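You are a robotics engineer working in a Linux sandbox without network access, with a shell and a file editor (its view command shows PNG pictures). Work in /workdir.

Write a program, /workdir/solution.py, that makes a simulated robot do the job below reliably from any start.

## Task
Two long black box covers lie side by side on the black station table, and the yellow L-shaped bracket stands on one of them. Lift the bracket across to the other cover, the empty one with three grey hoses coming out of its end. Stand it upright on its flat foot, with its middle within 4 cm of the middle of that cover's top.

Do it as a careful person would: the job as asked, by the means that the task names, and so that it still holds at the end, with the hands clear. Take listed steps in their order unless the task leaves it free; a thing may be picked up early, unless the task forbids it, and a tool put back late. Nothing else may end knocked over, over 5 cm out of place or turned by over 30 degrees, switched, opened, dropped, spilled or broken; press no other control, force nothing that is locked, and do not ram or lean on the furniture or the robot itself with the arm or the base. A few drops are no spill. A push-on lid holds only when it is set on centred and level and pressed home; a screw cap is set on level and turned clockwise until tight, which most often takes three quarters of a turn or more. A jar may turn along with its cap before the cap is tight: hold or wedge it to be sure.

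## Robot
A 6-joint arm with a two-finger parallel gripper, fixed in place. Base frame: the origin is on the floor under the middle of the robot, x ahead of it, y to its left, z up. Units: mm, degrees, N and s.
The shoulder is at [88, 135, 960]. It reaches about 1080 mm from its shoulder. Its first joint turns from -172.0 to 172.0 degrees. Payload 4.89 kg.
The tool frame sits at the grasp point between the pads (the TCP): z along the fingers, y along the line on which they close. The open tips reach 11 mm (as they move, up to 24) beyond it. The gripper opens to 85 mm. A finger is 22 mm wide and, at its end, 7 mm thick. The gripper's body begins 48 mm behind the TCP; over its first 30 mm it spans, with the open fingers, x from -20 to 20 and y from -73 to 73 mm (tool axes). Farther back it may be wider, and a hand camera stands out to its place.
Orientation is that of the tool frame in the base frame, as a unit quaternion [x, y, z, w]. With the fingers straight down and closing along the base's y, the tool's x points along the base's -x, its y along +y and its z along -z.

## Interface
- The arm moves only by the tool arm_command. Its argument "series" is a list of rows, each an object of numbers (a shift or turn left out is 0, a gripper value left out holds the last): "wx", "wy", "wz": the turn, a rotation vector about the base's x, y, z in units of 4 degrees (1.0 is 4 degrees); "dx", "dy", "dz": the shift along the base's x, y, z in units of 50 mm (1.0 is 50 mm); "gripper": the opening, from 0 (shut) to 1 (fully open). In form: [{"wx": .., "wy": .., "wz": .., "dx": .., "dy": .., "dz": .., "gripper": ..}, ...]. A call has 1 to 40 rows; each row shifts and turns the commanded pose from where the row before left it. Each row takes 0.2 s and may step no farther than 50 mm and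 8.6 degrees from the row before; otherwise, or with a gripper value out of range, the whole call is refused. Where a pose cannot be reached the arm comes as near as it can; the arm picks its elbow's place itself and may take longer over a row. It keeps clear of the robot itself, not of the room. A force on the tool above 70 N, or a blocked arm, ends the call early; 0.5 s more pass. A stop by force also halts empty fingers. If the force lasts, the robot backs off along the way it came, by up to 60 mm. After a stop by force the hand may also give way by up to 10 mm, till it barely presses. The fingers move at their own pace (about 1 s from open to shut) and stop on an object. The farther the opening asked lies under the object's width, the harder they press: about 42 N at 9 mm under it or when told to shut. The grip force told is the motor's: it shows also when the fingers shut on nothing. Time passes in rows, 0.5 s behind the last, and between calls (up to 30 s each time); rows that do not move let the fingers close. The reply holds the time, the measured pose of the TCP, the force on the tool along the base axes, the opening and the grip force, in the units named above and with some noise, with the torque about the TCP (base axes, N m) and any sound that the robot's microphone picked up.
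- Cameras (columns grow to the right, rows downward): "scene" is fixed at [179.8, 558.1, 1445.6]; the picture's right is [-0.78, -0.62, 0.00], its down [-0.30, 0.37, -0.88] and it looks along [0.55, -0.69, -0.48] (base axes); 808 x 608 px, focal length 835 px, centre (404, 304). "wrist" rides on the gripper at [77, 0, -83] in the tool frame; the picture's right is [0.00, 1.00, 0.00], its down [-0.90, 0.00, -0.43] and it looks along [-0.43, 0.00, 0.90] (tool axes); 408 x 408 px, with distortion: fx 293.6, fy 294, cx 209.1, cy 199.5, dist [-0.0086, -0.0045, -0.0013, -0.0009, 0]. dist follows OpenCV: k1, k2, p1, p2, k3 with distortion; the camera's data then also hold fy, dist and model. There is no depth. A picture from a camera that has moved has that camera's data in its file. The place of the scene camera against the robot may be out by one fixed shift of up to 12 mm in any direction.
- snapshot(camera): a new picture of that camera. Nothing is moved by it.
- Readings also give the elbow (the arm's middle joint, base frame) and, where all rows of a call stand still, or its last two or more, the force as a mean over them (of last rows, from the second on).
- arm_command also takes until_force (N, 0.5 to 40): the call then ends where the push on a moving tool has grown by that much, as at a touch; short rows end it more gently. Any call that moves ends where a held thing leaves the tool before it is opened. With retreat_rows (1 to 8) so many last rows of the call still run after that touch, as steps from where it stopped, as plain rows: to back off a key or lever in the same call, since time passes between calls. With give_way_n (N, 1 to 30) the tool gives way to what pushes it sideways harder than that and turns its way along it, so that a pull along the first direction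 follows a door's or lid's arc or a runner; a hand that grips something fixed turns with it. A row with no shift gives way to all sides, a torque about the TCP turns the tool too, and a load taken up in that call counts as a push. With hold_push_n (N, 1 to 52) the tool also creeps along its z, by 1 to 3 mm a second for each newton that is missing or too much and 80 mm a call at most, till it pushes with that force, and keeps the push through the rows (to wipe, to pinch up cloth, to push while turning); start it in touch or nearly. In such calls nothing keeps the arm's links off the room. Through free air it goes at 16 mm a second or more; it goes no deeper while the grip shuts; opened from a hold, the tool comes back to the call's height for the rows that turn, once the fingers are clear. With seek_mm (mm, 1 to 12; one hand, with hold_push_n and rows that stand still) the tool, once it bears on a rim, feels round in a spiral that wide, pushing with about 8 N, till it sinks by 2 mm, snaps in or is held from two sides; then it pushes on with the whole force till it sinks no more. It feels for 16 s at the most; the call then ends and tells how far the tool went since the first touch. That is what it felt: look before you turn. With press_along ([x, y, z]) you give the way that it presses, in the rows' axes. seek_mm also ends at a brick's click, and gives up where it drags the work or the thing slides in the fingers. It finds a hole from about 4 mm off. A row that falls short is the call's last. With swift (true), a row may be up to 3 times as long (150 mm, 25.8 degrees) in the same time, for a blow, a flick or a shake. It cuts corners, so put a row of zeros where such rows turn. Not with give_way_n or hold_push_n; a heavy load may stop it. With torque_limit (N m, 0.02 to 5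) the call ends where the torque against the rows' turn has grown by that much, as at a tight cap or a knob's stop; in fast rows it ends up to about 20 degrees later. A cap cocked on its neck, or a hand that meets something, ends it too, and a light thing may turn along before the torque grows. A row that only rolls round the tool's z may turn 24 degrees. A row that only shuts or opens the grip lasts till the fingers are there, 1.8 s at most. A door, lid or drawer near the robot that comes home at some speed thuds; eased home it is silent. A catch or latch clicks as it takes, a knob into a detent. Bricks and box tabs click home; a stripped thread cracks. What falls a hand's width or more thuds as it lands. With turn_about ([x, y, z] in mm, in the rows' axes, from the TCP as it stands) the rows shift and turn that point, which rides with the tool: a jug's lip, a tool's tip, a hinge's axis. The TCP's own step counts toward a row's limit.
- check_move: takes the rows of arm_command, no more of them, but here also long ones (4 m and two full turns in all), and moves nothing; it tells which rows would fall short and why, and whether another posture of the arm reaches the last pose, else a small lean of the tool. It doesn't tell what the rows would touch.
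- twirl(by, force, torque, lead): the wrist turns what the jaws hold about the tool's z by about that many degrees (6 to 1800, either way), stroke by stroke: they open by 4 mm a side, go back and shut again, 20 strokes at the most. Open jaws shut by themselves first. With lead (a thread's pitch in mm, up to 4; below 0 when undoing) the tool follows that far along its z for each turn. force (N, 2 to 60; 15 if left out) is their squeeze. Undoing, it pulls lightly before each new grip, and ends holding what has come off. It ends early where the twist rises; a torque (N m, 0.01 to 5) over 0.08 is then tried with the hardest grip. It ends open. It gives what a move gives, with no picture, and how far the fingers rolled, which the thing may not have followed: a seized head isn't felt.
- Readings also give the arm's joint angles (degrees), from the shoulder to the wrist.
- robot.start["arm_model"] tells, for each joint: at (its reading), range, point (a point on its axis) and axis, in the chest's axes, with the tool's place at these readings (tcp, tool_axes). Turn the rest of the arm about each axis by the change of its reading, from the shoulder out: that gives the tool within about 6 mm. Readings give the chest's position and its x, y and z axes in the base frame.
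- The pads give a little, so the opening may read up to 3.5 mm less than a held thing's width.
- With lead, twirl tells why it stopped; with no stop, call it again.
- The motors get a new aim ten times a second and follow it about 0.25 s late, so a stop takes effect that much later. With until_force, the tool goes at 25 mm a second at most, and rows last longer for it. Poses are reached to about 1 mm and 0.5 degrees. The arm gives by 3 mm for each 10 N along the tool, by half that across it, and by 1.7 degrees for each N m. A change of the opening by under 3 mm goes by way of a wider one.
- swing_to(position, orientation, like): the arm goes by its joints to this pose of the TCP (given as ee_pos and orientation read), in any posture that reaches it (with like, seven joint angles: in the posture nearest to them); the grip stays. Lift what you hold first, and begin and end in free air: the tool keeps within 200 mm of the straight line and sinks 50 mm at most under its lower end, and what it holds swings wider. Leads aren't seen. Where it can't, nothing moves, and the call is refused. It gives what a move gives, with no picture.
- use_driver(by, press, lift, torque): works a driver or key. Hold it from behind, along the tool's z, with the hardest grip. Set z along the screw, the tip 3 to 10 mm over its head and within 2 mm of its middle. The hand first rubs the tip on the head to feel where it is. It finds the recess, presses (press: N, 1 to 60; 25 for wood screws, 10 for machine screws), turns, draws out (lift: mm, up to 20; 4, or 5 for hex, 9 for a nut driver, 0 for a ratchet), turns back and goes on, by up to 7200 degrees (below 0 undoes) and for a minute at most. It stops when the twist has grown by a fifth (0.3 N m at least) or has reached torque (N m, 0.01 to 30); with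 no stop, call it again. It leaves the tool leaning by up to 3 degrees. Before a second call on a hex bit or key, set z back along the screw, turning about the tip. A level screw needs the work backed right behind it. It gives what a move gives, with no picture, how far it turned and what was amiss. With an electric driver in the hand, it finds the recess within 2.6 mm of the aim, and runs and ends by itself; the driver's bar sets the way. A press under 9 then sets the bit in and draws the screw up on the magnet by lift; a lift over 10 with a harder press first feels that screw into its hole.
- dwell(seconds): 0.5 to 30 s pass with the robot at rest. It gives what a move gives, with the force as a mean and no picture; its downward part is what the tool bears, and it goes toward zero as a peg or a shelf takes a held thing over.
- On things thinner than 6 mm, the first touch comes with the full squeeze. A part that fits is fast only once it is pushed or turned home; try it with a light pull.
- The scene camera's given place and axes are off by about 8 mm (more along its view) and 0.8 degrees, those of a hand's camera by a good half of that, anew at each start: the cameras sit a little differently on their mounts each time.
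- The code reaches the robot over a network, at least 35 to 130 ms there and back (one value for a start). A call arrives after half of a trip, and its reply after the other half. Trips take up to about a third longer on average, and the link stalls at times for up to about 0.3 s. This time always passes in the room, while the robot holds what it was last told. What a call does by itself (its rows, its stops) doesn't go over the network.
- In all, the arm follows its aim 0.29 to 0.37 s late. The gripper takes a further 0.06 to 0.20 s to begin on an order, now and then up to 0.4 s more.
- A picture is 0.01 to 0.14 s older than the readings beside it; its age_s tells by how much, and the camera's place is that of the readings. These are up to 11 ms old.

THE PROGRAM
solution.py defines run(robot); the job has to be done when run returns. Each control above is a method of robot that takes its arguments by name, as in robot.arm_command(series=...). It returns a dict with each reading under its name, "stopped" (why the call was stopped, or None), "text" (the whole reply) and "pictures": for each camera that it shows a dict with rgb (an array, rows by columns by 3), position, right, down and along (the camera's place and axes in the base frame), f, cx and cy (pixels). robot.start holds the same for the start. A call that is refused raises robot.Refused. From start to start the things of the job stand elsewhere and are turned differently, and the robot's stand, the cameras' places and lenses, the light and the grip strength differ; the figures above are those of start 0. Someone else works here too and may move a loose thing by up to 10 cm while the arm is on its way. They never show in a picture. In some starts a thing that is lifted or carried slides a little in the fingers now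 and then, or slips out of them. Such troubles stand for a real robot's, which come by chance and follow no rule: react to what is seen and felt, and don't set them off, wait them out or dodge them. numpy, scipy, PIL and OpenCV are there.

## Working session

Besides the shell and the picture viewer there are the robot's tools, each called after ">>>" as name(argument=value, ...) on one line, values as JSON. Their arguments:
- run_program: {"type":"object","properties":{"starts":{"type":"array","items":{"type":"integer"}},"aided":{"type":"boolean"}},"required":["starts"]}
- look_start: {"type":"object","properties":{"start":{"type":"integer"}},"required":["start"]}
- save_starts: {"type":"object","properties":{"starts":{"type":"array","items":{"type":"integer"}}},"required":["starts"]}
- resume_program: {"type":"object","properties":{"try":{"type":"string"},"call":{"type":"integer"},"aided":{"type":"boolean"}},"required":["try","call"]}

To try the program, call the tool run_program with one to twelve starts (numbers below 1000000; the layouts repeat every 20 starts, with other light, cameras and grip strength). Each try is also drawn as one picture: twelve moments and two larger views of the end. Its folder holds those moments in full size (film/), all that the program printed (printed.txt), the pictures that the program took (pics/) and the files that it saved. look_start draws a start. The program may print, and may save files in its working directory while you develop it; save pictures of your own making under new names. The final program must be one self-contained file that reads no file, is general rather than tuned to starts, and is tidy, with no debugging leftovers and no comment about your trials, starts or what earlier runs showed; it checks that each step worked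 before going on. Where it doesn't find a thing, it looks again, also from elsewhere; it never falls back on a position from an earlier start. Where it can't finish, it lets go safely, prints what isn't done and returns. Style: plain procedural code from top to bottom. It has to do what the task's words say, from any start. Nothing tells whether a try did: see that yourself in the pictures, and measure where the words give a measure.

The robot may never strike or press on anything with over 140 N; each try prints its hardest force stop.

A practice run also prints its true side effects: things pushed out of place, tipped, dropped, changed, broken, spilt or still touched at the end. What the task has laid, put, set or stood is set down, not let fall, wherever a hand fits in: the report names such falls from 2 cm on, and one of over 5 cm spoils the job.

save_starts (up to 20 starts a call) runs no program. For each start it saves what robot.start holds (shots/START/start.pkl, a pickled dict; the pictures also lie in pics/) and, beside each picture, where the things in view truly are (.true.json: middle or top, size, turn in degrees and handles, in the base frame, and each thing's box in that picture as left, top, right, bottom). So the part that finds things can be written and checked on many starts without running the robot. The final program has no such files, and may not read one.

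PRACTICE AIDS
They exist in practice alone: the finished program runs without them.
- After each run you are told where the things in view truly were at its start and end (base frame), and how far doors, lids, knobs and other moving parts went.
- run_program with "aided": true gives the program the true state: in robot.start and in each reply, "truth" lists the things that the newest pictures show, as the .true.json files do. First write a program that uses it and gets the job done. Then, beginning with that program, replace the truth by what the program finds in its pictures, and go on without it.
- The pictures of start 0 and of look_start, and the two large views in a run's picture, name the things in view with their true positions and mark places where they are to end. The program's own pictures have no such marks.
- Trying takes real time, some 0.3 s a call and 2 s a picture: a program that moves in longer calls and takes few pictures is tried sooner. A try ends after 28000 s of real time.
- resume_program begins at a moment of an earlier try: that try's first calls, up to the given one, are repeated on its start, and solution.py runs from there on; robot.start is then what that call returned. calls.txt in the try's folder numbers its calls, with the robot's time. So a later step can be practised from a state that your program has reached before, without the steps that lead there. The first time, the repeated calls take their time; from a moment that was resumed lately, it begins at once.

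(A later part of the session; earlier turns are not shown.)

View /workdir/z.png

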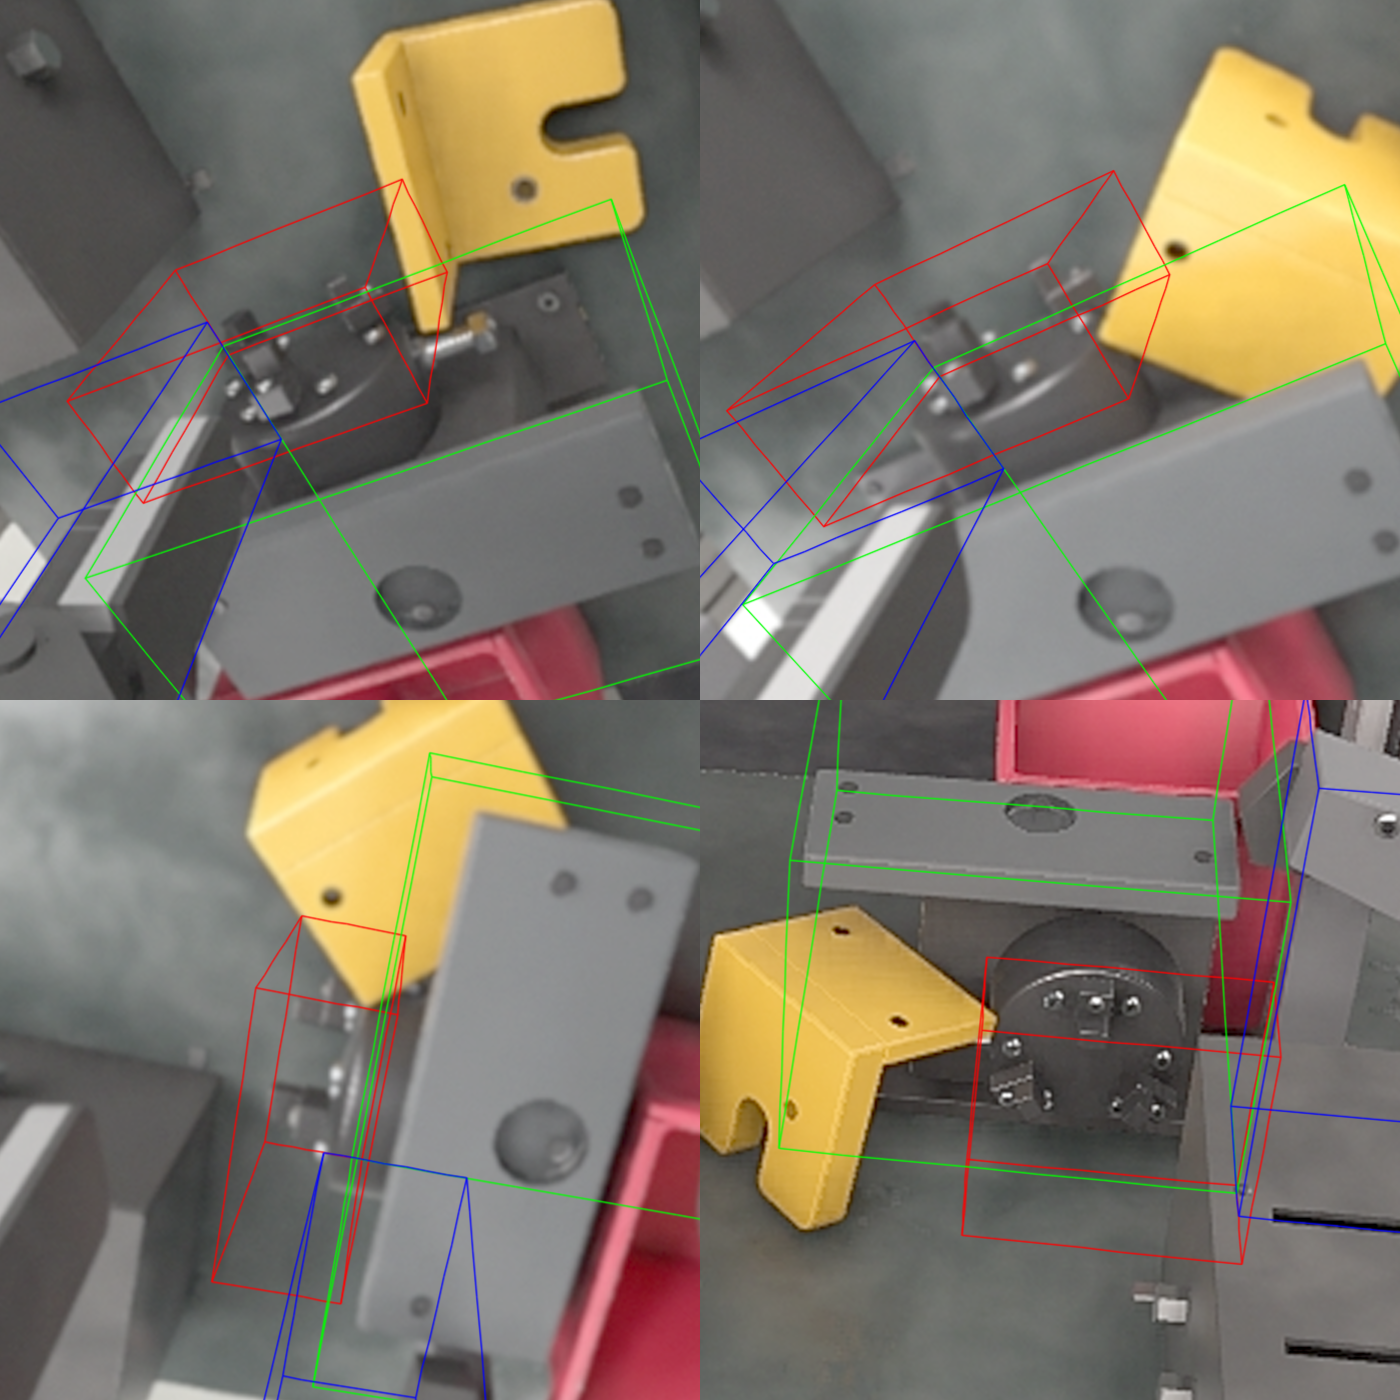

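```bash
cd /workdir && ls && cmp solution.py clean_024.py && echo same && wc -l part1.py part2.py && cat part1.py
```

```text
brief.py
calls.py
clean_012.py
clean_019.py
clean_024.py
common.py
dbg.py
dbg.txt
ed.py
fallshort.py
geo.py
geo2.py
gripopt.py
held.pkl
held.py
m_scene0.png
m_scene1.png
m_scene2.png
m_wrist.png
masks.py
mk.py
mkresume.py
mkresume2.py
part1.py
part1_v2.py
part1_v3.py
part1_v4.py
part1_v5.py
part1_v6.py
part2.py
part2_v2.py
part2_v3.py
part2_v4.py
part2_v5.py
part2_v6.py
pics
pv.py
replay.py
resume109.py
resume2008.py
runs
shape.py
shots
show.py
simplan.py
solution.py
sp.txt
sp_after.txt
sp_before.txt
start0
t1.py
t10.py
t11.pkl
t11.py
t12.py
t13.py
t14.py
t15.pkl
t15.py
t16.py
t17.py
t18.py
t19.pkl
t19.py
t2.py
t20.py
t21.py
t3.py
t4.py
t5.py
t6.py
t7.py
t8.py
t9.py
tidy.py
vis0.py
z.png
z2.png
same
  374 part1.py
  544 part2.py
  918 total
"""Lift the yellow bracket from its cover and stand it on the middle of the empty cover.

Poses are 4 x 4 matrices; lengths are in mm and angles in degrees.
Bracket frame: origin under the middle of the foot, x along the upright plate, y toward it, z up.
Cover frame: origin on the top between its two slots, x along the slots away from the robot, z up.
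Table frame: the same axes, with the origin on the table midway between the covers.
"""
import itertools

import cv2
import numpy as np
from scipy.ndimage import gaussian_filter1d, map_coordinates
from scipy.optimize import least_squares
from scipy.spatial.transform import Rotation

# The bracket as convex pieces: (outline in x and z, extent in y), each with its mirror image in x.
HALF_SHAPE = [
    ([(-20, 0), (50, 0), (50, 10.5), (-20, 10.5)], (-41, 41)),
    ([(-20, 0), (40, 0), (40, 57.6), (-20, 57.6)], (21.5, 41)),
    ([(0, 0), (40, 0), (40, 93), (0, 53)], (21.5, 41)),
    ([(11.6, 0), (50, 0), (50, 89.6), (48.1, 94.1), (43.6, 96), (15, 96), (11.6, 92.6)], (21.5, 41)),
]
PIECES = [np.array([(side * x, y, z) for x, z in profile for y in extent], float)
          for profile, extent in HALF_SHAPE for side in (1, -1)]
CORNERS = np.vstack(PIECES)
PIECE_ENDS = np.cumsum([len(piece) for piece in PIECES])[:-1]
MIDDLE = np.array([0.0, 0.0, 48.0])
# Grips as the fingers' angle and the TCP's place: from an end, on plate or foot; and across a prong (y, z).
END_GRIPS = [(90, -4, 22), (105, -18, 0), (120, -32, 3)]
PRONG_GRIPS = [(-105, 14, 79), (-90, 16, 83), (-75, 14, 85), (-45, 14, 86), (-25, 23, 88), (-8, 21, 86),
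               (0, 31, 86), (30, 36, 87), (85, 40, 78), (105, 40, 76), (126, 40, 77), (141, 45, 76)]
SLOT_LENGTH = 108.0
SLOT_SPACING = 66.0
SLOT_OFFSET = 4.0              # the slots lie this far beyond a cover's centre line
COVER_EXTENT = (76.0, 240.0)   # no cover reaches farther than this from its frame's origin
COVER_HEIGHT = 130.0
# Boxes, in the table frame, that the hand keeps out of: the chuck, its stand and the post beside it.
SOLIDS = [((30, 155, 0), (150, 205, 115)), ((-55, 200, 0), (150, 500, 160)), ((150, 185, 0), (290, 260, 225))]
# Boxes that are mostly air, and that the hand avoids if it can: bolts, hoses and loose parts.
CLUTTER = [((106, -12, 48), (125, 58, 72)), ((95, -200, 0), (125, -135, 110)), ((-400, -600, 0), (400, -190, 50))]
OPENING = 52.0                 # clears the plate, and lets one finger into the notch
HOVER = 100.0                  # the approach to a grip starts this far back along the fingers
CLEARANCE = 45.0               # of the carried bracket above the covers
SKIM = 20.0                    # of the carried bracket above the table, between the covers
LAST_GAP = 12.0                # under the levelled bracket, before it is lowered by feel
TOLERANCE = 25.0               # measured distance from the cover's middle that counts as placed
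REGRIP_COST = 300.0            # planning costs are in degrees of the hand's lean
FAILURE_COST = 600.0           # of a grip that has failed before
REPEAT_COST = 100.0            # of a grip taken on the table before, so that regrips do not go round in circles
ATTEMPTS = 40
BY_FEEL = {"step": 5, "step_angle": 4, "until_force": 20}   # pace of a move in which the bracket may touch


# ---------------------------------------------------------------- poses

def shift(x=0.0, y=0.0, z=0.0):
    pose = np.eye(4)
    pose[:3, 3] = x, y, z
    return pose


def turn(x=0.0, y=0.0, z=0.0):
    pose = np.eye(4)
    pose[:3, :3] = cv2.Rodrigues(np.radians([x, y, z]))[0]
    return pose


def apply(pose, points):
    return np.asarray(points, float) @ pose[:3, :3].T + pose[:3, 3]


def relative(frame, pose):
    return np.linalg.solve(frame, pose)


def carried(tool, grip):
    """The bracket's pose, given the tool's; a grip is the tool's pose in the bracket's frame."""
    return tool @ np.linalg.inv(grip)


def difference(start, end):
    """Shift and rotation vector from one pose to another, in the base axes."""
    rotation = Rotation.from_matrix(end[:3, :3] @ start[:3, :3].T)
    return end[:3, 3] - start[:3, 3], rotation.as_rotvec(degrees=True)


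def close_to(first, second, distance, angle):
    offset, rotation = difference(first, second)
    return np.linalg.norm(offset) < distance and np.linalg.norm(rotation) < angle


def nudged(bracket, step):
    """The bracket shifted by step[:3] and turned about its middle by step[3:]."""
    middle = apply(bracket, MIDDLE)
    return shift(*(middle + step[:3])) @ turn(*step[3:6]) @ shift(*-middle) @ bracket


def heading_of(vector):
    return np.degrees(np.arctan2(vector[1], vector[0]))


def tilt_of(bracket):
    return np.degrees(np.arccos(np.clip(bracket[2, 2], -1, 1)))


def lowest(bracket):
    return apply(bracket, CORNERS)[:, 2].min()


# How the bracket can lie: on its foot, on either end, on its back, or on both free edges.
RESTS = [turn(), turn(y=90), turn(y=-90), turn(x=-90), turn(x=126)]
ON_TOE = turn(x=45)   # let go like this, it settles on its foot
# Attitudes between those, in which it can only lie propped against something.
PROPPED = ([turn(x=roll) for roll in (45, 90, 180, -45, -135)]
           + [turn(y=pitch) @ turn(x=roll) for pitch in (45, -45) for roll in (0, 90, 180, -90)])


# ---------------------------------------------------------------- pictures

def rimmed_by(areas, colour):
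    """Those of the areas that have the colour all round their rim."""
    count, labels = cv2.connectedComponents(areas.astype(np.uint8))
    rims = cv2.dilate(labels.astype(np.float32), np.ones((3, 3), np.uint8)).astype(int)[~areas]
    rimmed = np.bincount(rims, colour[~areas], count) > 0.92 * np.bincount(rims, minlength=count)
    return areas & rimmed[labels]


def make_view(picture, mount=None):
    """A picture with its camera's pose, put right by the error of its mount, and its yellow patches."""
    camera = np.eye(4)
    camera[:3] = np.column_stack([picture[key] for key in ("right", "down", "along", "position")])
    rgb = cv2.GaussianBlur(picture["rgb"].astype(np.float32), (0, 0), 0.6)
    grey = rgb.mean(axis=2)
    usable = (grey > 20) & (rgb.max(axis=2) < 245) & (np.ptp(rgb, axis=2) < 0.35 * grey)
    cast = np.median(rgb[usable] / grey[usable, None], axis=0) if usable.any() else 1.0
    red, green, blue = np.moveaxis(rgb / cast, 2, 0)
    yellow = (red - blue > 0.1 * red + 24) & (green - blue > 0.38 * (red - blue)) & (green < 1.15 * red)
    yellowness = 0.6 * red + 0.4 * green - blue
    overexposed = (rgb[..., 0] > 240) & (rgb[..., 1] > 225)
    bleached = rimmed_by(overexposed, yellowness > 15)
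    yellowness[bleached] = np.maximum(yellowness[bleached], 90)
    yellow |= bleached | (overexposed & (rgb[..., 1] - rgb[..., 2] > 25) & (green - blue > 25))
    mask = cv2.morphologyEx(yellow.astype(np.uint8), cv2.MORPH_OPEN, np.ones((3, 3), np.uint8))
    patches = cv2.findContours(mask, cv2.RETR_EXTERNAL, cv2.CHAIN_APPROX_NONE)[0]
    patches = sorted((p for p in patches if cv2.contourArea(p) > 250), key=cv2.contourArea, reverse=True)
    return dict(picture, camera=camera if mount is None else camera @ mount, grey=grey,
                yellowness=yellowness, patches=patches)


def to_pixels(view, points):
    local = apply(np.linalg.inv(view["camera"]), points)
    depth = np.maximum(local[..., 2], 5.0)
    x, y = local[..., 0] / depth, local[..., 1] / depth
    if view.get("dist") is not None:
        k1, k2, p1, p2, k3 = view["dist"]
        a, b = np.clip(x, -1, 1), np.clip(y, -1, 1)
        r2 = a * a + b * b
        gain = 1 + r2 * (k1 + r2 * (k2 + r2 * k3))
        x = x * gain + 2 * p1 * a * b + p2 * (r2 + 2 * a * a)
        y = y * gain + 2 * p2 * a * b + p1 * (r2 + 2 * b * b)
    return np.stack([view["cx"] + view["f"] * x, view["cy"] + view.get("fy", view["f"]) * y], axis=-1)


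def with_patch(view, patch):
    """The view with one yellow patch as a mask, and that patch's edge to a fraction of a pixel.

    Dim yellow may be the bracket's reflection, so it gets little weight and few edge points.
    """
    height, width = view["grey"].shape
    mask = cv2.drawContours(np.zeros((height, width), np.uint8), [patch], 0, 1, -1)
    points = gaussian_filter1d(patch[:, 0].astype(float), 1.5, axis=0, mode="wrap")
    along = np.roll(points, -1, axis=0) - np.roll(points, 1, axis=0)
    outward = along[:, ::-1] * [-1, 1] / (np.linalg.norm(along, axis=1, keepdims=True) + 1e-9)
    steps = np.arange(-4, 3.1, 0.25)
    probes = points[:, None] + steps[:, None] * outward[:, None]
    values = map_coordinates(view["yellowness"], [probes[..., 1], probes[..., 0]], order=1, mode="nearest")
    weights = np.maximum(-np.gradient(values, axis=1), 0) ** 3 + 1e-9
    edge = points + outward * (weights @ steps / weights.sum(axis=1))[:, None]
    contrast = values[:, :12].max(axis=1) - values[:, -6:].min(axis=1)
    sharpness = np.clip(contrast / max(np.percentile(contrast, 70), 1), 0, 1)
    inside = np.all((points > 3) & (points < [width - 4, height - 4]), axis=1)
    running = np.cumsum(inside * (sharpness > 0.3) * sharpness ** 2)
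    kept = np.unique(np.searchsorted(running, np.linspace(0, running[-1], 150)[1:]))
    strength = np.clip(view["yellowness"] / max(np.median(view["yellowness"][mask > 0]), 1), 0, 1)
    return dict(view, mask=mask, mask_weights=mask * strength ** 3, edge=edge[kept])


# ---------------------------------------------------------------- seeing the bracket

def piece_outlines(view, bracket):
    pieces = np.split(to_pixels(view, apply(bracket, CORNERS)), PIECE_ENDS)
    return [p[cv2.convexHull(p.astype(np.float32), returnPoints=False)[:, 0]] for p in pieces]


def silhouette(view, bracket):
    mask = np.zeros(view["grey"].shape, np.uint8)
    for outline in piece_outlines(view, bracket):
        cv2.fillConvexPoly(mask, np.round(outline * 8).astype(np.int32), 1, shift=3)
    return mask


def overlap(view, bracket):
    drawn = silhouette(view, bracket) > 0
    return np.count_nonzero(view["mask"][drawn]) / (np.count_nonzero(drawn) + view["mask_weights"][~drawn].sum())


def edge_errors(view, bracket):
    """Signed distance, in pixels, of each point of the yellow edge from the model's silhouette."""
    errors = np.full(len(view["edge"]), np.inf)
    for outline in piece_outlines(view, bracket):
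        normals = np.diff(outline, axis=0, append=outline[:1])[:, ::-1] * [1, -1]
        normals /= np.linalg.norm(normals, axis=1, keepdims=True) + 1e-12
        errors = np.minimum(errors, (view["edge"] @ normals.T - (normals * outline).sum(axis=1)).max(axis=1))
    return errors


def agreement(view, bracket):
    """From 0 to 1: how well a pose explains both the area and the edge of the yellow patch."""
    tolerance = max(1.0, np.sqrt(np.count_nonzero(view["mask"])) / 90)
    return (overlap(view, bracket) + np.mean(np.abs(edge_errors(view, bracket)) < tolerance)) / 2


def robust_fit(errors, count):
    """Parameters that minimise the errors: first broadly, then ignoring the outliers."""
    step = np.zeros(count)
    for scale in (3.0, 0.6):
        step = least_squares(lambda s: errors(s - 10), step + 10, loss="cauchy", f_scale=scale,
                             max_nfev=25, ftol=1e-3).x - 10
    return step


def refine(view, bracket, levelness):
    """Fit the bracket to the yellow edge; levelness is how firmly it keeps its tilt."""
    step = robust_fit(lambda s: np.r_[edge_errors(view, nudged(bracket, s)), s[:3] / 100,
                                      np.tile(s[3:5], 10) * levelness], 6)
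    return nudged(bracket, step)


def place_on_patch(view, attitude):
    """The bracket in that attitude, placed so that its silhouette has the patch's middle and size."""
    seen = cv2.moments(view["mask"], True)
    target = np.array([seen["m10"], seen["m01"]]) / seen["m00"]
    pixel, depth = target, view["f"] * np.sqrt(9000 / seen["m00"])
    for _ in range(3):
        ray = np.append((pixel - [view["cx"], view["cy"]]) / view["f"], 1)
        bracket = shift(*apply(view["camera"], ray * depth)) @ attitude @ shift(*-MIDDLE)
        drawn = cv2.moments(silhouette(view, bracket), True)
        if drawn["m00"] == 0:
            break
        scale = np.sqrt(drawn["m00"] / seen["m00"])
        pixel = target + (pixel - np.array([drawn["m10"], drawn["m01"]]) / drawn["m00"]) / scale
        depth *= scale
    return bracket


def in_full_view(view, bracket):
    """Whether the bracket would lie inside the picture and near enough to be made out."""
    pixels = to_pixels(view, apply(bracket, CORNERS))
    inside = np.all((pixels > -10) & (pixels < np.array(view["grey"].shape[::-1]) + 10))
    return inside and np.linalg.norm(bracket[:3, 3] - view["camera"][:3, 3]) < 2.5 * view["f"]


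def detect_bracket(view):
    """The best match in a picture as (agreement, pose, view of its patch), however the bracket lies."""
    best = (0.0, None, view)
    for patch in view["patches"][:2]:
        seen = with_patch(view, patch)
        for rests, tries, levelness in ((RESTS[:1], 4, 2.0), (RESTS, 10, 0.02), (PROPPED, 10, 0.02)):
            guesses = [place_on_patch(seen, turn(z=yaw) @ rest) for rest in rests for yaw in range(0, 360, 12)]
            for guess in sorted(guesses, key=lambda pose: -overlap(seen, pose))[:tries]:
                bracket = refine(seen, guess, levelness)
                if in_full_view(seen, bracket):
                    best = max(best, (agreement(seen, bracket), bracket, seen), key=lambda match: match[0])
            if best[0] > 0.88:
                return best
    return best


def fit_mount(views, bracket):
    """Solve for the standing bracket and the error of the hand camera's mount together."""
    def corrected(step):
        mount = shift(*step[6:9]) @ turn(*step[9:])
        return nudged(bracket, step), mount, [dict(view, camera=view["camera"] @ mount) for view in views]

    def errors(step):
        pose, _, moved = corrected(step)
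        return np.concatenate([edge_errors(view, pose) for view in moved]
                              + [np.tile(pose[:2, 2], 10) * 200, step[6:9] / 15, step[9:]])

    pose, mount, moved = corrected(robust_fit(errors, 12))
    return min(agreement(view, pose) for view in moved), pose, mount


def shows(view, bracket, slack):
    """Whether the largest yellow patch is the bracket within that many mm of this pose, even if partly hidden."""
    if not view["patches"]:
        return False
    seen = with_patch(view, view["patches"][0])
    drawn = [silhouette(seen, bracket @ shift(*offset)) for offset in itertools.product((-slack, slack), repeat=3)]
    stray = seen["mask_weights"][~np.any(drawn, axis=0)].sum()
    return stray < 0.05 * seen["mask_weights"].sum() and overlap(seen, bracket) > 0.2


def slid(grip, step):
    return grip @ shift(*step[:3]) @ turn(*step[3:])


def refine_grip(view, tool, grip):
    """Fit the grip to the yellow edge, as (agreement, grip); between the pads the bracket only slides and swings."""
    stiffness = np.array([0.01, 0.1, 0.01, 0.3, 0.01, 0.3])
    step = robust_fit(lambda s: np.r_[edge_errors(view, carried(tool, slid(grip, s))), np.tile(s * stiffness, 10)], 6)
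    return agreement(view, carried(tool, slid(grip, step))), slid(grip, step)


def detect_grip(view, tool, grip):
    """The grip as the picture shows it, given the last known one; None if it cannot be made out."""
    if not view["patches"]:
        return None
    seen = with_patch(view, view["patches"][0])
    matches = [refine_grip(seen, tool, grip)]
    if matches[0][0] < 0.8:
        steps = itertools.product(range(-45, 46, 15), [0], range(-45, 1, 15), [0], range(-120, 121, 15), [0])
        guesses = sorted((slid(grip, step) for step in steps), key=lambda guess: -overlap(seen, carried(tool, guess)))
        matches += [refine_grip(seen, tool, guess) for guess in guesses[:6]]
    for score, match in sorted(matches, key=lambda item: -item[0]):
        between_pads = match[:3, 1] @ grip[:3, 1] > 0.98 and abs(relative(grip, match)[1, 3]) < 8
        if score > 0.45 and between_pads and shows(view, carried(tool, match), 1.5):
            return match
    return grip if shows(view, carried(tool, grip), 8) else None


# ---------------------------------------------------------------- seeing the covers

def slot_darkness(view, frame, reach, cell):
    """Top view of the frame's plane that tells how much darker each thin line is than its surroundings."""
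    x, y = np.meshgrid(*[np.arange(-reach, reach + cell / 2, cell)] * 2)
    pixels = to_pixels(view, apply(frame, np.stack([x, y, 0 * x], axis=-1))).astype(np.float32)
    top = cv2.remap(view["grey"], pixels[..., 0], pixels[..., 1], cv2.INTER_LINEAR)
    size = 2 * int(9 / cell) + 1
    around = cv2.morphologyEx(top, cv2.MORPH_CLOSE, cv2.getStructuringElement(cv2.MORPH_ELLIPSE, (size, size)))
    return (around - top) / (around + 6)


def detect_covers(view, centre, reach=650.0, cell=2.0):
    """Frames of the covers whose pair of slots shows at the height of that point, the clearest first."""
    darkness = slot_darkness(view, shift(*centre), reach, cell)
    size = len(darkness)
    middle = ((size - 1) / 2, (size - 1) / 2)
    quarter, half_gap = round(SLOT_LENGTH / 4 / cell), round(SLOT_SPACING / 2 / cell)
    beyond = round((SLOT_LENGTH / 2 + 8) / cell)

    def mean_over(image, length, width):
        return cv2.blur(image, (2 * int(length / cell / 2) + 1, 2 * int(width / cell / 2) + 1))

    found = []
    for angle in np.arange(-90, 90, 2.0):
        turned = cv2.warpAffine(darkness, cv2.getRotationMatrix2D(middle, angle, 1), (size, size))
        bars = cv2.dilate(mean_over(turned, SLOT_LENGTH / 2, 0), np.ones((3, 1), np.uint8))
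        ends = mean_over(turned, 12, 4)
        signs = list(itertools.product((1, -1), repeat=2))
        halves = np.array([np.roll(bars, (i * half_gap, j * quarter), (0, 1)) for i, j in signs])
        overrun = sum(np.roll(ends, (i * half_gap, j * beyond), (0, 1)) for i, j in signs) / 4
        plain = mean_over(turned, SLOT_LENGTH, 40)
        clutter = plain + np.roll(plain, 2 * half_gap, 0) + np.roll(plain, -2 * half_gap, 0)
        score = cv2.GaussianBlur((halves.min(axis=0) + halves.mean(axis=0)) / 2 - overrun - clutter, (0, 0), 0.8)
        for _ in range(2):
            _, value, _, spot = cv2.minMaxLoc(score)
            found.append((value, shift(*centre) @ turn(z=angle) @ shift(*(np.array(spot) - middle) * cell)))
            cv2.circle(score, spot, int(100 / cell), 0, -1)
    covers = []
    for value, cover in sorted(found, key=lambda item: -item[0]):
        if value > 0.25 and all(np.linalg.norm(cover[:3, 3] - other[:3, 3]) > 100 for other in covers):
            covers.append(cover @ turn(z=0 if cover[:2, 0] @ cover[:2, 3] > 0 else 180) @ shift(-SLOT_OFFSET))
    return covers
```

```bash
cd /workdir && cat part2.py
```

```text
# ---------------------------------------------------------------- moving

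def tool_attitude(heading, lean):
    """Fingers down, leaning their tips toward the heading; the camera is on the opposite side."""
    return turn(z=heading) @ turn(y=180 - lean)


def tool_pose(rig):
    rotation = Rotation.from_quat(rig["now"]["orientation"])
    return shift(*rig["now"]["ee_pos"]) @ turn(*rotation.as_rotvec(degrees=True))


def tool_angles(tool):
    """Heading, pitch and roll; the heading is kept near the arm's own so that the wrist never winds up."""
    ahead, outward = -tool[:3, 0], heading_of(tool[:3, 3])
    heading = outward + (heading_of(ahead) - outward + 180) % 360 - 180
    pitch, roll = np.arctan2(-ahead[2], np.hypot(*ahead[:2])), np.arctan2(tool[2, 1], -tool[2, 2])
    return np.array([heading, np.degrees(pitch), np.degrees(roll)])


def path_through(poses, step, step_angle):
    path = [poses[0]]
    for start, end in zip(poses, poses[1:]):
        first, last = (np.r_[pose[:3, 3], tool_angles(pose)] for pose in (start, end))
        change = last - first
        count = int(np.ceil(max(np.linalg.norm(change[:3]) / step,
                                np.hypot(abs(change[3]) + abs(change[5]), change[4]) / step_angle)))
        for x, y, z, heading, pitch, roll in np.linspace(first, last, count + 1)[1:]:
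            path.append(shift(x, y, z) @ turn(z=heading) @ turn(y=pitch) @ turn(x=roll) @ turn(y=180))
    return path


def rows_through(poses, step, step_angle):
    path = path_through(poses, step, step_angle)
    return [dict(zip(("dx", "dy", "dz", "wx", "wy", "wz"), np.r_[offset / 50, rotation / 4].tolist()))
            for offset, rotation in map(difference, path, path[1:])]


def command(rig, rows, **options):
    """Run the rows; false if they were stopped early or the arm touched something."""
    for first in range(0, len(rows), 40):
        rig["now"] = rig["robot"].arm_command(series=rows[first:first + 40], **options)
        if rig["now"]["stopped"] or "leant on" in rig["now"]["text"]:
            return False
    return True


def move(rig, *poses, step=35.0, step_angle=7.5, **options):
    """Go through the poses; true if the tool arrived at the last."""
    rows = rows_through([tool_pose(rig), *poses], step, step_angle) + [{}, {}]
    return command(rig, rows, **options) and close_to(tool_pose(rig), poses[-1], 6, 3)


def reachable(rig, *poses):
    rows = rows_through([tool_pose(rig), *poses], 500, 60) + [{}]
    try:
        return "fall short" not in rig["robot"].check_move(series=rows)["text"]
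    except rig["robot"].Refused:
        return False


def raised(pose, height):
    return shift(z=max(0.0, height - pose[2, 3])) @ pose


def drawn_in(pose):
    """The pose brought so near to the robot that the hand can turn freely there."""
    return shift(*pose[:2, 3] * min(0.0, 660 / np.linalg.norm(pose[:2, 3]) - 1)) @ pose


def way_to(rig, target):
    """Poses that take the empty hand up, above anything on the covers, and across to over the target."""
    up, above = (raised(pose, rig["free_height"]) for pose in (tool_pose(rig), target))
    return [up, drawn_in(up), drawn_in(above), above]


def travel(rig, target):
    """Take the empty hand to a pose; the last part, downward, by feel."""
    way = way_to(rig, target)
    return move(rig, *way) and (close_to(way[-1], target, 3, 1) or move(rig, target, step=6, until_force=8))


def set_opening(rig, width):
    command(rig, [{"gripper": width / 85}, {}, {}])


def load(rig):
    """The weight that hangs on the tool, in N."""
    rig["now"] = rig["robot"].dwell(seconds=0.6)
    return -rig["now"]["mean force"][2]


def holding(rig):
    return 5 < rig["now"]["gripper_width"] < 45 and rig["now"]["grasp_force"] > 5


# ---------------------------------------------------------------- looking

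def look(rig, camera="wrist"):
    picture = rig["robot"].snapshot(camera=camera)["pictures"][camera]
    return make_view(picture, rig["mount"] if camera == "wrist" else None)


def look_at(rig, point, swing, lean, distance):
    """A wrist picture of the point, clear of the fingers; swing is the heading away from straight out."""
    in_tool = apply(rig["camera_in_tool"], np.array([0, -0.14, 1]) * distance)
    for share in (0.0, 0.35, 0.7, 1.0):
        attitude = tool_attitude(heading_of(point) + swing * (1 - share), lean + (30 - lean) * share)
        target = raised(shift(*point) @ attitude @ shift(*-in_tool), rig["free_height"])
        if reachable(rig, *way_to(rig, target)):
            travel(rig, target)
            break
    return look(rig)


def search_views(rig):
    """Pictures of the whole work area: from where the arm is, then with the arm in other places."""
    yield look(rig, "scene")
    yield look(rig)
    heading, height = heading_of(rig["now"]["ee_pos"]), rig["now"]["chest position"][2] + 220
    for swing in (0, 40, -40):
        travel(rig, turn(z=heading + swing) @ shift(560, 0, height) @ tool_attitude(0, 5))
        yield look(rig)
        yield look(rig, "scene")


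def search_bracket(rig):
    """A first, rough pose of the bracket."""
    for view in search_views(rig):
        score, bracket, _ = detect_bracket(view)
        if score > 0.7:
            return bracket
    return None


def survey_bracket(rig):
    """Look at the bracket from three sides, which gives its pose and the error of the hand camera's mount."""
    bracket, views = None, []
    for swing, lean in [(-60, 10), (60, -25), (0, 0)] * 3:
        if bracket is None:
            bracket = search_bracket(rig)
        if bracket is None:
            return None
        score, bracket, view = detect_bracket(look_at(rig, apply(bracket, MIDDLE), swing, lean, 310))
        if score < 0.7:
            bracket = None
            continue
        views = views[-2:] + [dict(view, score=score)]
        if len(views) == 3:
            score, fitted, mount = fit_mount(views, bracket)
            if score > min(view["score"] for view in views) - 0.1 and close_to(np.eye(4), mount, 30, 3):
                rig["mount"] = mount
                return fitted
    return None


def is_over(cover, bracket):
    return np.all(np.abs(relative(cover, bracket)[:2, 3]) < np.add(COVER_EXTENT, 30))


def stands_on(cover, bracket):
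    return is_over(cover, bracket) and abs(bracket[2, 3] - cover[2, 3]) < 10 and tilt_of(bracket) < 5


def find_covers(rig, bracket):
    """The cover under the bracket and the empty one beside it, both measured with the hand camera."""
    first_view = make_view(rig["robot"].start["pictures"]["scene"])
    for view in itertools.chain([first_view], search_views(rig)):
        for rough in detect_covers(view, bracket[:3, 3]):
            if is_over(rough, bracket) or abs(relative(rough, bracket)[1, 3]) > COVER_EXTENT[1] + 30:
                continue
            for lean, distance in ((15, 340), (25, 400)):
                goals = detect_covers(look_at(rig, rough[:3, 3], 0, lean, distance), rough[:3, 3], 200.0, 1.0)
                if goals and not is_over(goals[0], bracket):
                    opposite = goals[0] @ shift(relative(goals[0], bracket)[0, 3])
                    homes = detect_covers(look_at(rig, opposite[:3, 3], 0, -15, 370), opposite[:3, 3], 250.0)
                    return next((home for home in homes if is_over(home, bracket)), opposite), goals[0]
    return None


def locate_bracket(rig, near):
    """The bracket's pose from the hand camera. Unless it stands on a cover, two pictures have to agree."""
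    between = apply(rig["table"], (0, 0, COVER_HEIGHT))
    sides = [(0, -10, 370), (55, 0, 340), (-55, 0, 340), (0, 15, 340)]
    matches = []
    for count, side in enumerate([None] + sides * 2):
        if count == 1:
            set_opening(rig, 85)
        if count == len(sides) + 1:
            rough = search_bracket(rig)
            near = near if rough is None else apply(rough, MIDDLE)
        view = look_at(rig, between if count == 1 and not matches else near, *side) if side else look(rig)
        score, bracket, seen = detect_bracket(view)
        if score < 0.6 or lowest(bracket) < rig["table"][2, 3] - 15:
            continue
        if score > 0.8 and any(stands_on(cover, bracket) for cover in rig["covers"]):
            return bracket
        matches = sorted(matches + [(score, bracket, seen)], key=lambda match: -match[0])[:3]
        near = apply(matches[0][1], MIDDLE)
        for (score, pose, _), (_, _, other_view) in itertools.permutations(matches, 2):
            fitted = refine(other_view, pose, 0.02)
            other_score = agreement(other_view, fitted)
            if other_score > 0.75 and close_to(fitted, pose, 10, 6):
                return pose if score > other_score else fitted
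    return None


# ---------------------------------------------------------------- planning

def grip_depth(angle, edge):
    """How far the TCP can pass a point that lies that far from the free edge, before the palm touches."""
    sin, cos = abs(np.sin(np.radians(angle))), np.cos(np.radians(angle))
    return 45 - min((edge + 12 * sin) / max(cos, 0.01), (50 + 12 * cos) / max(sin, 0.01), 50 * sin + edge * cos)


def all_grips():
    """(cost, tool pose in the bracket's frame): on the plate under its notch, on the foot, across a prong."""
    plate, foot = shift(0, 31, 52), shift(0, -6, 5) @ turn(x=90)
    grips = []
    for angle in (0, 15, -15, 25, -25, 35, -35, 45, -45, 60, -60, 75, -75, 90, -90):
        grips.append((0, plate @ tool_attitude(0, angle) @ shift(z=grip_depth(angle, 44))))
        grips.append((20, foot @ tool_attitude(0, angle) @ shift(z=min(grip_depth(angle, 35), -1))))
    for face, side, (angle, x, z) in itertools.product((plate, foot), (1, -1), END_GRIPS):
        grips.append((40, face @ shift(side * x, 0, z) @ tool_attitude(0, side * angle)))
    for x, (angle, y, z) in itertools.product((31, -31), PRONG_GRIPS):
        grips.append((300, shift(x, y, z) @ tool_attitude(-90, angle)))
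    return [(cost, grip @ turn(z=flip)) for cost, grip in grips for flip in (0, 180)]


def hand_points(camera):
    """Points through the fingers, their links, the palm, the wrist and the camera, in the tool's frame."""
    half = OPENING / 2
    boxes = [((-11, -half - 8, -15), (11, half + 8, 22)), ((-18, -half - 26, -48), (18, half + 26, -18)),
             ((-20, -68, -90), (20, 68, -48)), ((-40, -40, -200), (40, 40, -80)),
             ((-45, -45, -300), (45, 45, -200)), (camera - (22, 24, 32), camera + (28, 24, 10))]
    return np.vstack([list(itertools.product(*np.linspace(low, high, 6).T)) for low, high in boxes])


def hits_cover(rig, points):
    for cover in rig["covers"]:
        local = apply(np.linalg.inv(cover), points)
        if np.all(np.abs(local[local[:, 2] < 3, :2]) < COVER_EXTENT, axis=1).any():
            return True
    return False


def intrusion(rig, points, boxes):
    """How deep the points reach into any of the boxes."""
    local = apply(np.linalg.inv(rig["table"]), points)
    return max(0.0, *(np.minimum(local - low, high - local).min(axis=1).max() for low, high in boxes))


def collides(rig, points):
    return hits_cover(rig, points) or intrusion(rig, points, SOLIDS) > 0


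def on_table(rig, bracket):
    return lowest(bracket) < rig["table"][2, 3] + SKIM


def pose_cost(rig, tool, floor):
    """How awkward it is to bring the hand to that pose along its fingers; infinite if it would hit something."""
    lean = 180 - tilt_of(tool)
    outward = tool[:2, 2] @ tool[:2, 3] / np.linalg.norm(tool[:2, 3])
    forearm = tool[2, 3] - 242 * tool[2, 2] - 100 * np.sin(np.arctan2(outward, -tool[2, 2]))
    if lean > 66 or forearm < rig["covers"][0][2, 3] + 75:
        return np.inf
    twist = abs(tool_angles(tool)[0] - heading_of(tool[:3, 3]))
    points = np.vstack([apply(tool @ shift(z=-back), rig["hand"]) for back in (0, HOVER / 2, HOVER)])
    if twist > 165 or points[:, 2].min() < floor + 1.5 or collides(rig, points):
        return np.inf
    return lean + twist / 30 + 100 * intrusion(rig, points, CLUTTER)


def staging_places(rig):
    """(cost, pose) for each way to lay the bracket on the table between the covers, where it cannot fall off.

    The cost counts the regrips that it then takes to get the bracket upright and in line with the gap.
    """
    places, costs, steps = [], [], []
    for rest, yaw in itertools.product(RESTS + [ON_TOE], (0, 90, 180, 270)):
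        centred = turn(z=yaw) @ rest @ shift(*-MIDDLE)
        places.append(rig["table"] @ shift(z=-lowest(centred)) @ centred)
        costs.append(REGRIP_COST if rest is RESTS[0] and yaw % 180 else np.inf)
        steps.append(REGRIP_COST * (3 if rest is ON_TOE else 1))
    fits = np.array([[cost + pose_cost(rig, place @ grip, lowest(place)) for place in places]
                     for cost, grip in rig["grips"]])
    for _ in RESTS:
        best_with_grip = (fits + costs).min(axis=1, keepdims=True)
        costs = np.minimum(costs, steps + (fits + best_with_grip).min(axis=0))
    return list(zip(costs, places))


def glide(grip, origin, place, level):
    """Tool poses that take the held bracket from over one pose to over another, its lowest point at that level."""
    brackets = [carried(tool, grip) for tool in path_through([origin @ grip, place @ grip], 1000, 30)]
    middles = np.linspace(apply(origin, MIDDLE), apply(place, MIDDLE), len(brackets))
    return [shift(*(middle - apply(bracket, MIDDLE))[:2], level - lowest(bracket)) @ bracket @ grip
            for bracket, middle in zip(brackets, middles)]


def low_glide(rig, grip, origin, place):
    """The lowest glide on which nothing is hit; the bracket may start in touch with a cover."""
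    core = MIDDLE + 0.8 * (CORNERS - MIDDLE)
    for level in itertools.count(lowest(origin) + SKIM, SKIM):
        poses = glide(grip, origin, place, level)
        if not any(collides(rig, apply(tool, rig["hand"])) or hits_cover(rig, apply(carried(tool, grip), core))
                   for tool in path_through(poses, 20, 10)):
            return poses


def carry_route(rig, grip, origin, place):
    """The tool's way with the bracket: the poses low between the covers, then those above them."""
    low = []
    if on_table(rig, origin):
        centred = shift(*(rig["table"][:3, 3] - apply(origin, MIDDLE))[:2]) @ origin
        low, origin = low_glide(rig, grip, origin, centred), centred
        if on_table(rig, place):
            return low + low_glide(rig, grip, origin, place), []
    return low, glide(grip, origin, place, rig["covers"][1][2, 3] + CLEARANCE)


def plan_transfer(rig, bracket):
    """The cheapest (grip, place) within reach: the goal if a firm grip serves both ends, else a staging place."""
    goal = rig["covers"][1]
    places = [(0, goal), (0, goal @ turn(z=180))]
    places += [(cost, place) for cost, place in rig["stages"] if not close_to(place, bracket, 15, 8)]
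    options = []
    for index, (grip_cost, grip) in enumerate(rig["grips"]):
        taking = pose_cost(rig, bracket @ grip, lowest(bracket))
        taking += sum(cost for cost, tool in rig["tried"] if close_to(bracket @ grip, tool, 25, 20))
        for place_cost, place in places if taking < np.inf else []:
            putting = place_cost + pose_cost(rig, place @ grip, lowest(place))
            if putting < np.inf:
                risk = grip_cost * (1 if on_table(rig, place) else 20)
                turning = np.abs(tool_angles(place @ grip) - tool_angles(bracket @ grip)).sum() / 20
                options.append((taking + risk + turning + putting, index, place))
    out_of_reach = set()
    for _, index, place in sorted(options, key=lambda option: option[0]):
        if index in out_of_reach:
            continue
        grip = rig["grips"][index][1]
        low, across = carry_route(rig, grip, bracket, place)
        before, after = (pose @ grip @ shift(z=-HOVER - 10) for pose in (bracket, place))
        way_in = way_to(rig, before) + [before, bracket @ grip]
        with_reserve = [shift(*0.005 * tool[:2, 3]) @ tool for tool in low + across]
        if reachable(rig, *way_in, *with_reserve, place @ grip, after, raised(after, rig["free_height"])):
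            return grip, place
        if not reachable(rig, *way_in):
            out_of_reach.add(index)
    return None


# ---------------------------------------------------------------- handling

def withdraw(rig):
    """Open the hand and draw it back along its fingers; if that stretches the arm out, also up and inward."""
    set_opening(rig, OPENING)
    move(rig, tool_pose(rig) @ shift(z=-HOVER - 10), step=20)
    up = raised(tool_pose(rig), rig["free_height"])
    if not reachable(rig, up):
        move(rig, shift(*-0.1 * up[:2, 3]) @ up, step=6, until_force=8)


def pick(rig, bracket, grip):
    """Approach in stages, check after each that the bracket is still there, and close. Gives what went wrong."""
    set_opening(rig, OPENING)
    for back in (HOVER, 0.66 * HOVER, 0):
        target = bracket @ grip @ shift(z=-back)
        arrived = travel(rig, target) if back == HOVER else move(rig, target, step=5, until_force=6)
        if not shows(look(rig), bracket, 5):
            return "the bracket does not show where it was"
        if not (arrived or close_to(tool_pose(rig), target, 4, 2)):
            return "the hand was stopped on its way to the bracket"
    set_opening(rig, 0)
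    return None if holding(rig) else "the fingers shut without a hold"


def lower_until_borne(rig, depth):
    """Lower the held bracket, at most that far and only while the hand has room; true once it is borne."""
    hand = apply(tool_pose(rig), rig["hand"])
    room = next((drop for drop in np.arange(0, depth, 2) if collides(rig, hand - (0, 0, drop))), depth)
    bottom = shift(z=-room) @ tool_pose(rig)
    for _ in range(4):
        at_bottom = move(rig, bottom, step=3, until_force=8)
        for _ in range(3):
            if not holding(rig) or load(rig) < 1.2:
                return holding(rig)
            if not move(rig, shift(z=-1.5) @ tool_pose(rig)):
                return False
        if at_bottom:
            break
    return load(rig) < 1.2


def level_over(rig, grip, place):
    """Bring the held bracket just over the place, as level as room and reach allow; back off if it is stopped."""
    start = tool_pose(rig)
    levelling = difference(start, place @ grip)[1]
    for share in (0.0, 0.5, 1.0):
        bracket = nudged(place, np.r_[0, 0, 0, -share * levelling])
        standing = shift(z=lowest(place) - lowest(bracket)) @ bracket @ grip
        above = shift(z=LAST_GAP) @ standing
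        if pose_cost(rig, standing, lowest(place)) < np.inf and reachable(rig, above):
            if move(rig, above, step=5, step_angle=3, until_force=10):
                return True
            move(rig, start, step=5, step_angle=3)
            break
    return False


def set_down(rig, grip, place):
    """Bring the held bracket over the place and lower it. Gives what went wrong.

    It may swing in the fingers whenever it is lifted free or turned far, so it is then looked at anew.
    """
    lifts = 0
    for _ in range(6):
        tool, known = tool_pose(rig), grip
        grip = detect_grip(look(rig), tool, known) if holding(rig) else None
        if grip is None:
            return "the bracket does not show between the fingers"
        if not close_to(grip, known, 10, 8):
            print("Correcting: the bracket has moved in the fingers.")
        gap = lowest(carried(tool, grip)) - lowest(place)
        if gap < LAST_GAP / 2:
            lifts += 1
            arrived = lifts <= 2 and move(rig, shift(z=LAST_GAP - gap) @ tool, **BY_FEEL)
        else:
            arrived = level_over(rig, grip, place)
            if arrived and close_to(tool, tool_pose(rig), np.inf, 8):
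                return None if lower_until_borne(rig, LAST_GAP + 15) else "the bracket was not felt to touch down"
        if not arrived:
            break
    return "the bracket could not be brought over its place"


def let_go(rig):
    """Put whatever is still held down where it is, and take the hand away."""
    if holding(rig) and load(rig) > 2:
        lower_until_borne(rig, 250)
    withdraw(rig)


def carry_across(rig, route, planned, actual):
    """Follow the route, higher by what the bracket has sunk in the fingers. Gives what went wrong."""
    sunk = max(lowest(carried(tool, planned)) - lowest(carried(tool, actual)) for tool in route)
    higher = [shift(z=sunk) @ tool for tool in route]
    if sunk > 8 and reachable(rig, *higher):
        route = higher
    arrived = move(rig, *route, step=25, step_angle=6)
    if not holding(rig):
        return "the bracket slipped out of the fingers on the way"
    return None if arrived or move(rig, route[-1], **BY_FEEL) else "the carry was stopped"


def transfer(rig, grip, place):
    """Lift the gripped bracket, carry it over and set it down. Gives what went wrong."""
    taken = tool_pose(rig)
    origin = carried(taken, grip)
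    low, across = carry_route(rig, grip, origin, place)
    if low:
        rig["tried"].append((REPEAT_COST, taken))
    for poses, pace in ((low, BY_FEEL), (across[:1], {"step": 20})):
        if poses and not move(rig, *poses, **pace) and holding(rig):
            rig["tried"].append((FAILURE_COST, taken))
            return "the lift was stopped"
        if poses and load(rig) < 2:
            return "the fingers do not bear the bracket after the lift"
    if not across:
        return set_down(rig, grip, place)
    actual = detect_grip(look(rig), tool_pose(rig), grip)
    swung = actual is None or not close_to(actual, grip, np.inf, 20)
    if swung:
        rig["tried"].append((FAILURE_COST, taken))
    if swung or not close_to(actual, grip, 25, np.inf):
        lifted = carried(across[0], grip)
        below = shift(z=lowest(origin) - lowest(lifted)) @ lifted
        return set_down(rig, grip, below) or "the bracket moved in the fingers and was put back down"
    return carry_across(rig, across, grip, actual) or set_down(rig, actual, place)


# ---------------------------------------------------------------- the job

def placed(rig, bracket):
    """Whether the bracket stands on the goal's middle, and is still seen there with the hand well clear."""
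    goal = rig["covers"][1]
    if not (stands_on(goal, bracket) and close_to(goal, bracket, TOLERANCE, np.inf)):
        return False
    view = look_at(rig, apply(bracket, MIDDLE), 0, 25, 400)
    return shows(view, bracket, 10) and not close_to(tool_pose(rig), bracket, 2 * HOVER, np.inf)


def do_job(rig):
    """Gives None when the bracket stands on the goal, else what is not done."""
    bracket = survey_bracket(rig)
    if bracket is None:
        return "the yellow bracket was not found"
    rig["free_height"] = bracket[2, 3] + 148
    rig["covers"] = find_covers(rig, bracket)
    if rig["covers"] is None:
        return "the empty cover was not found"
    home, goal = rig["covers"]
    rig["table"] = goal @ shift(relative(goal, home)[0, 3] / 2, 0, -COVER_HEIGHT)
    rig["stages"] = staging_places(rig)
    for _ in range(ATTEMPTS):
        plan = plan_transfer(rig, bracket)
        if plan is None:
            return "no safe grip reaches the bracket as it lies"
        grip, place = plan
        missed = pick(rig, bracket, grip)
        trouble = missed or transfer(rig, grip, place)
        if trouble:
            print(f"Looking again: {trouble}.")
        expected = bracket if missed else carried(tool_pose(rig), grip)
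        if close_to(tool_pose(rig), expected @ grip, HOVER - 10, 15):
            let_go(rig)
        bracket = locate_bracket(rig, apply(expected, MIDDLE))
        if bracket is None:
            return "the bracket cannot be made out on the table or on the covers"
        if missed and close_to(bracket, expected, 7, 7):
            rig["tried"].append((FAILURE_COST, bracket @ grip))
        if not trouble and placed(rig, bracket):
            distance = np.linalg.norm(relative(goal, bracket)[:2, 3])
            print(f"Done: the bracket stands {distance:.0f} mm from the middle of the other cover.")
            return None
    return f"the bracket does not stand on the other cover after {ATTEMPTS} attempts"


def run(robot):
    rig = {"robot": robot, "now": robot.start, "mount": None, "grips": all_grips(), "tried": [],
           "free_height": robot.start["ee_pos"][2]}
    rig["camera_in_tool"] = relative(tool_pose(rig), make_view(robot.start["pictures"]["wrist"])["camera"])
    rig["hand"] = hand_points(rig["camera_in_tool"][:3, 3])
    try:
        problem = do_job(rig)
    except robot.Refused as refusal:
        problem = f"the robot refused a call ({refusal})"
        if holding(rig):
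            let_go(rig)
    if problem:
        print(f"Not done: {problem}.")
```

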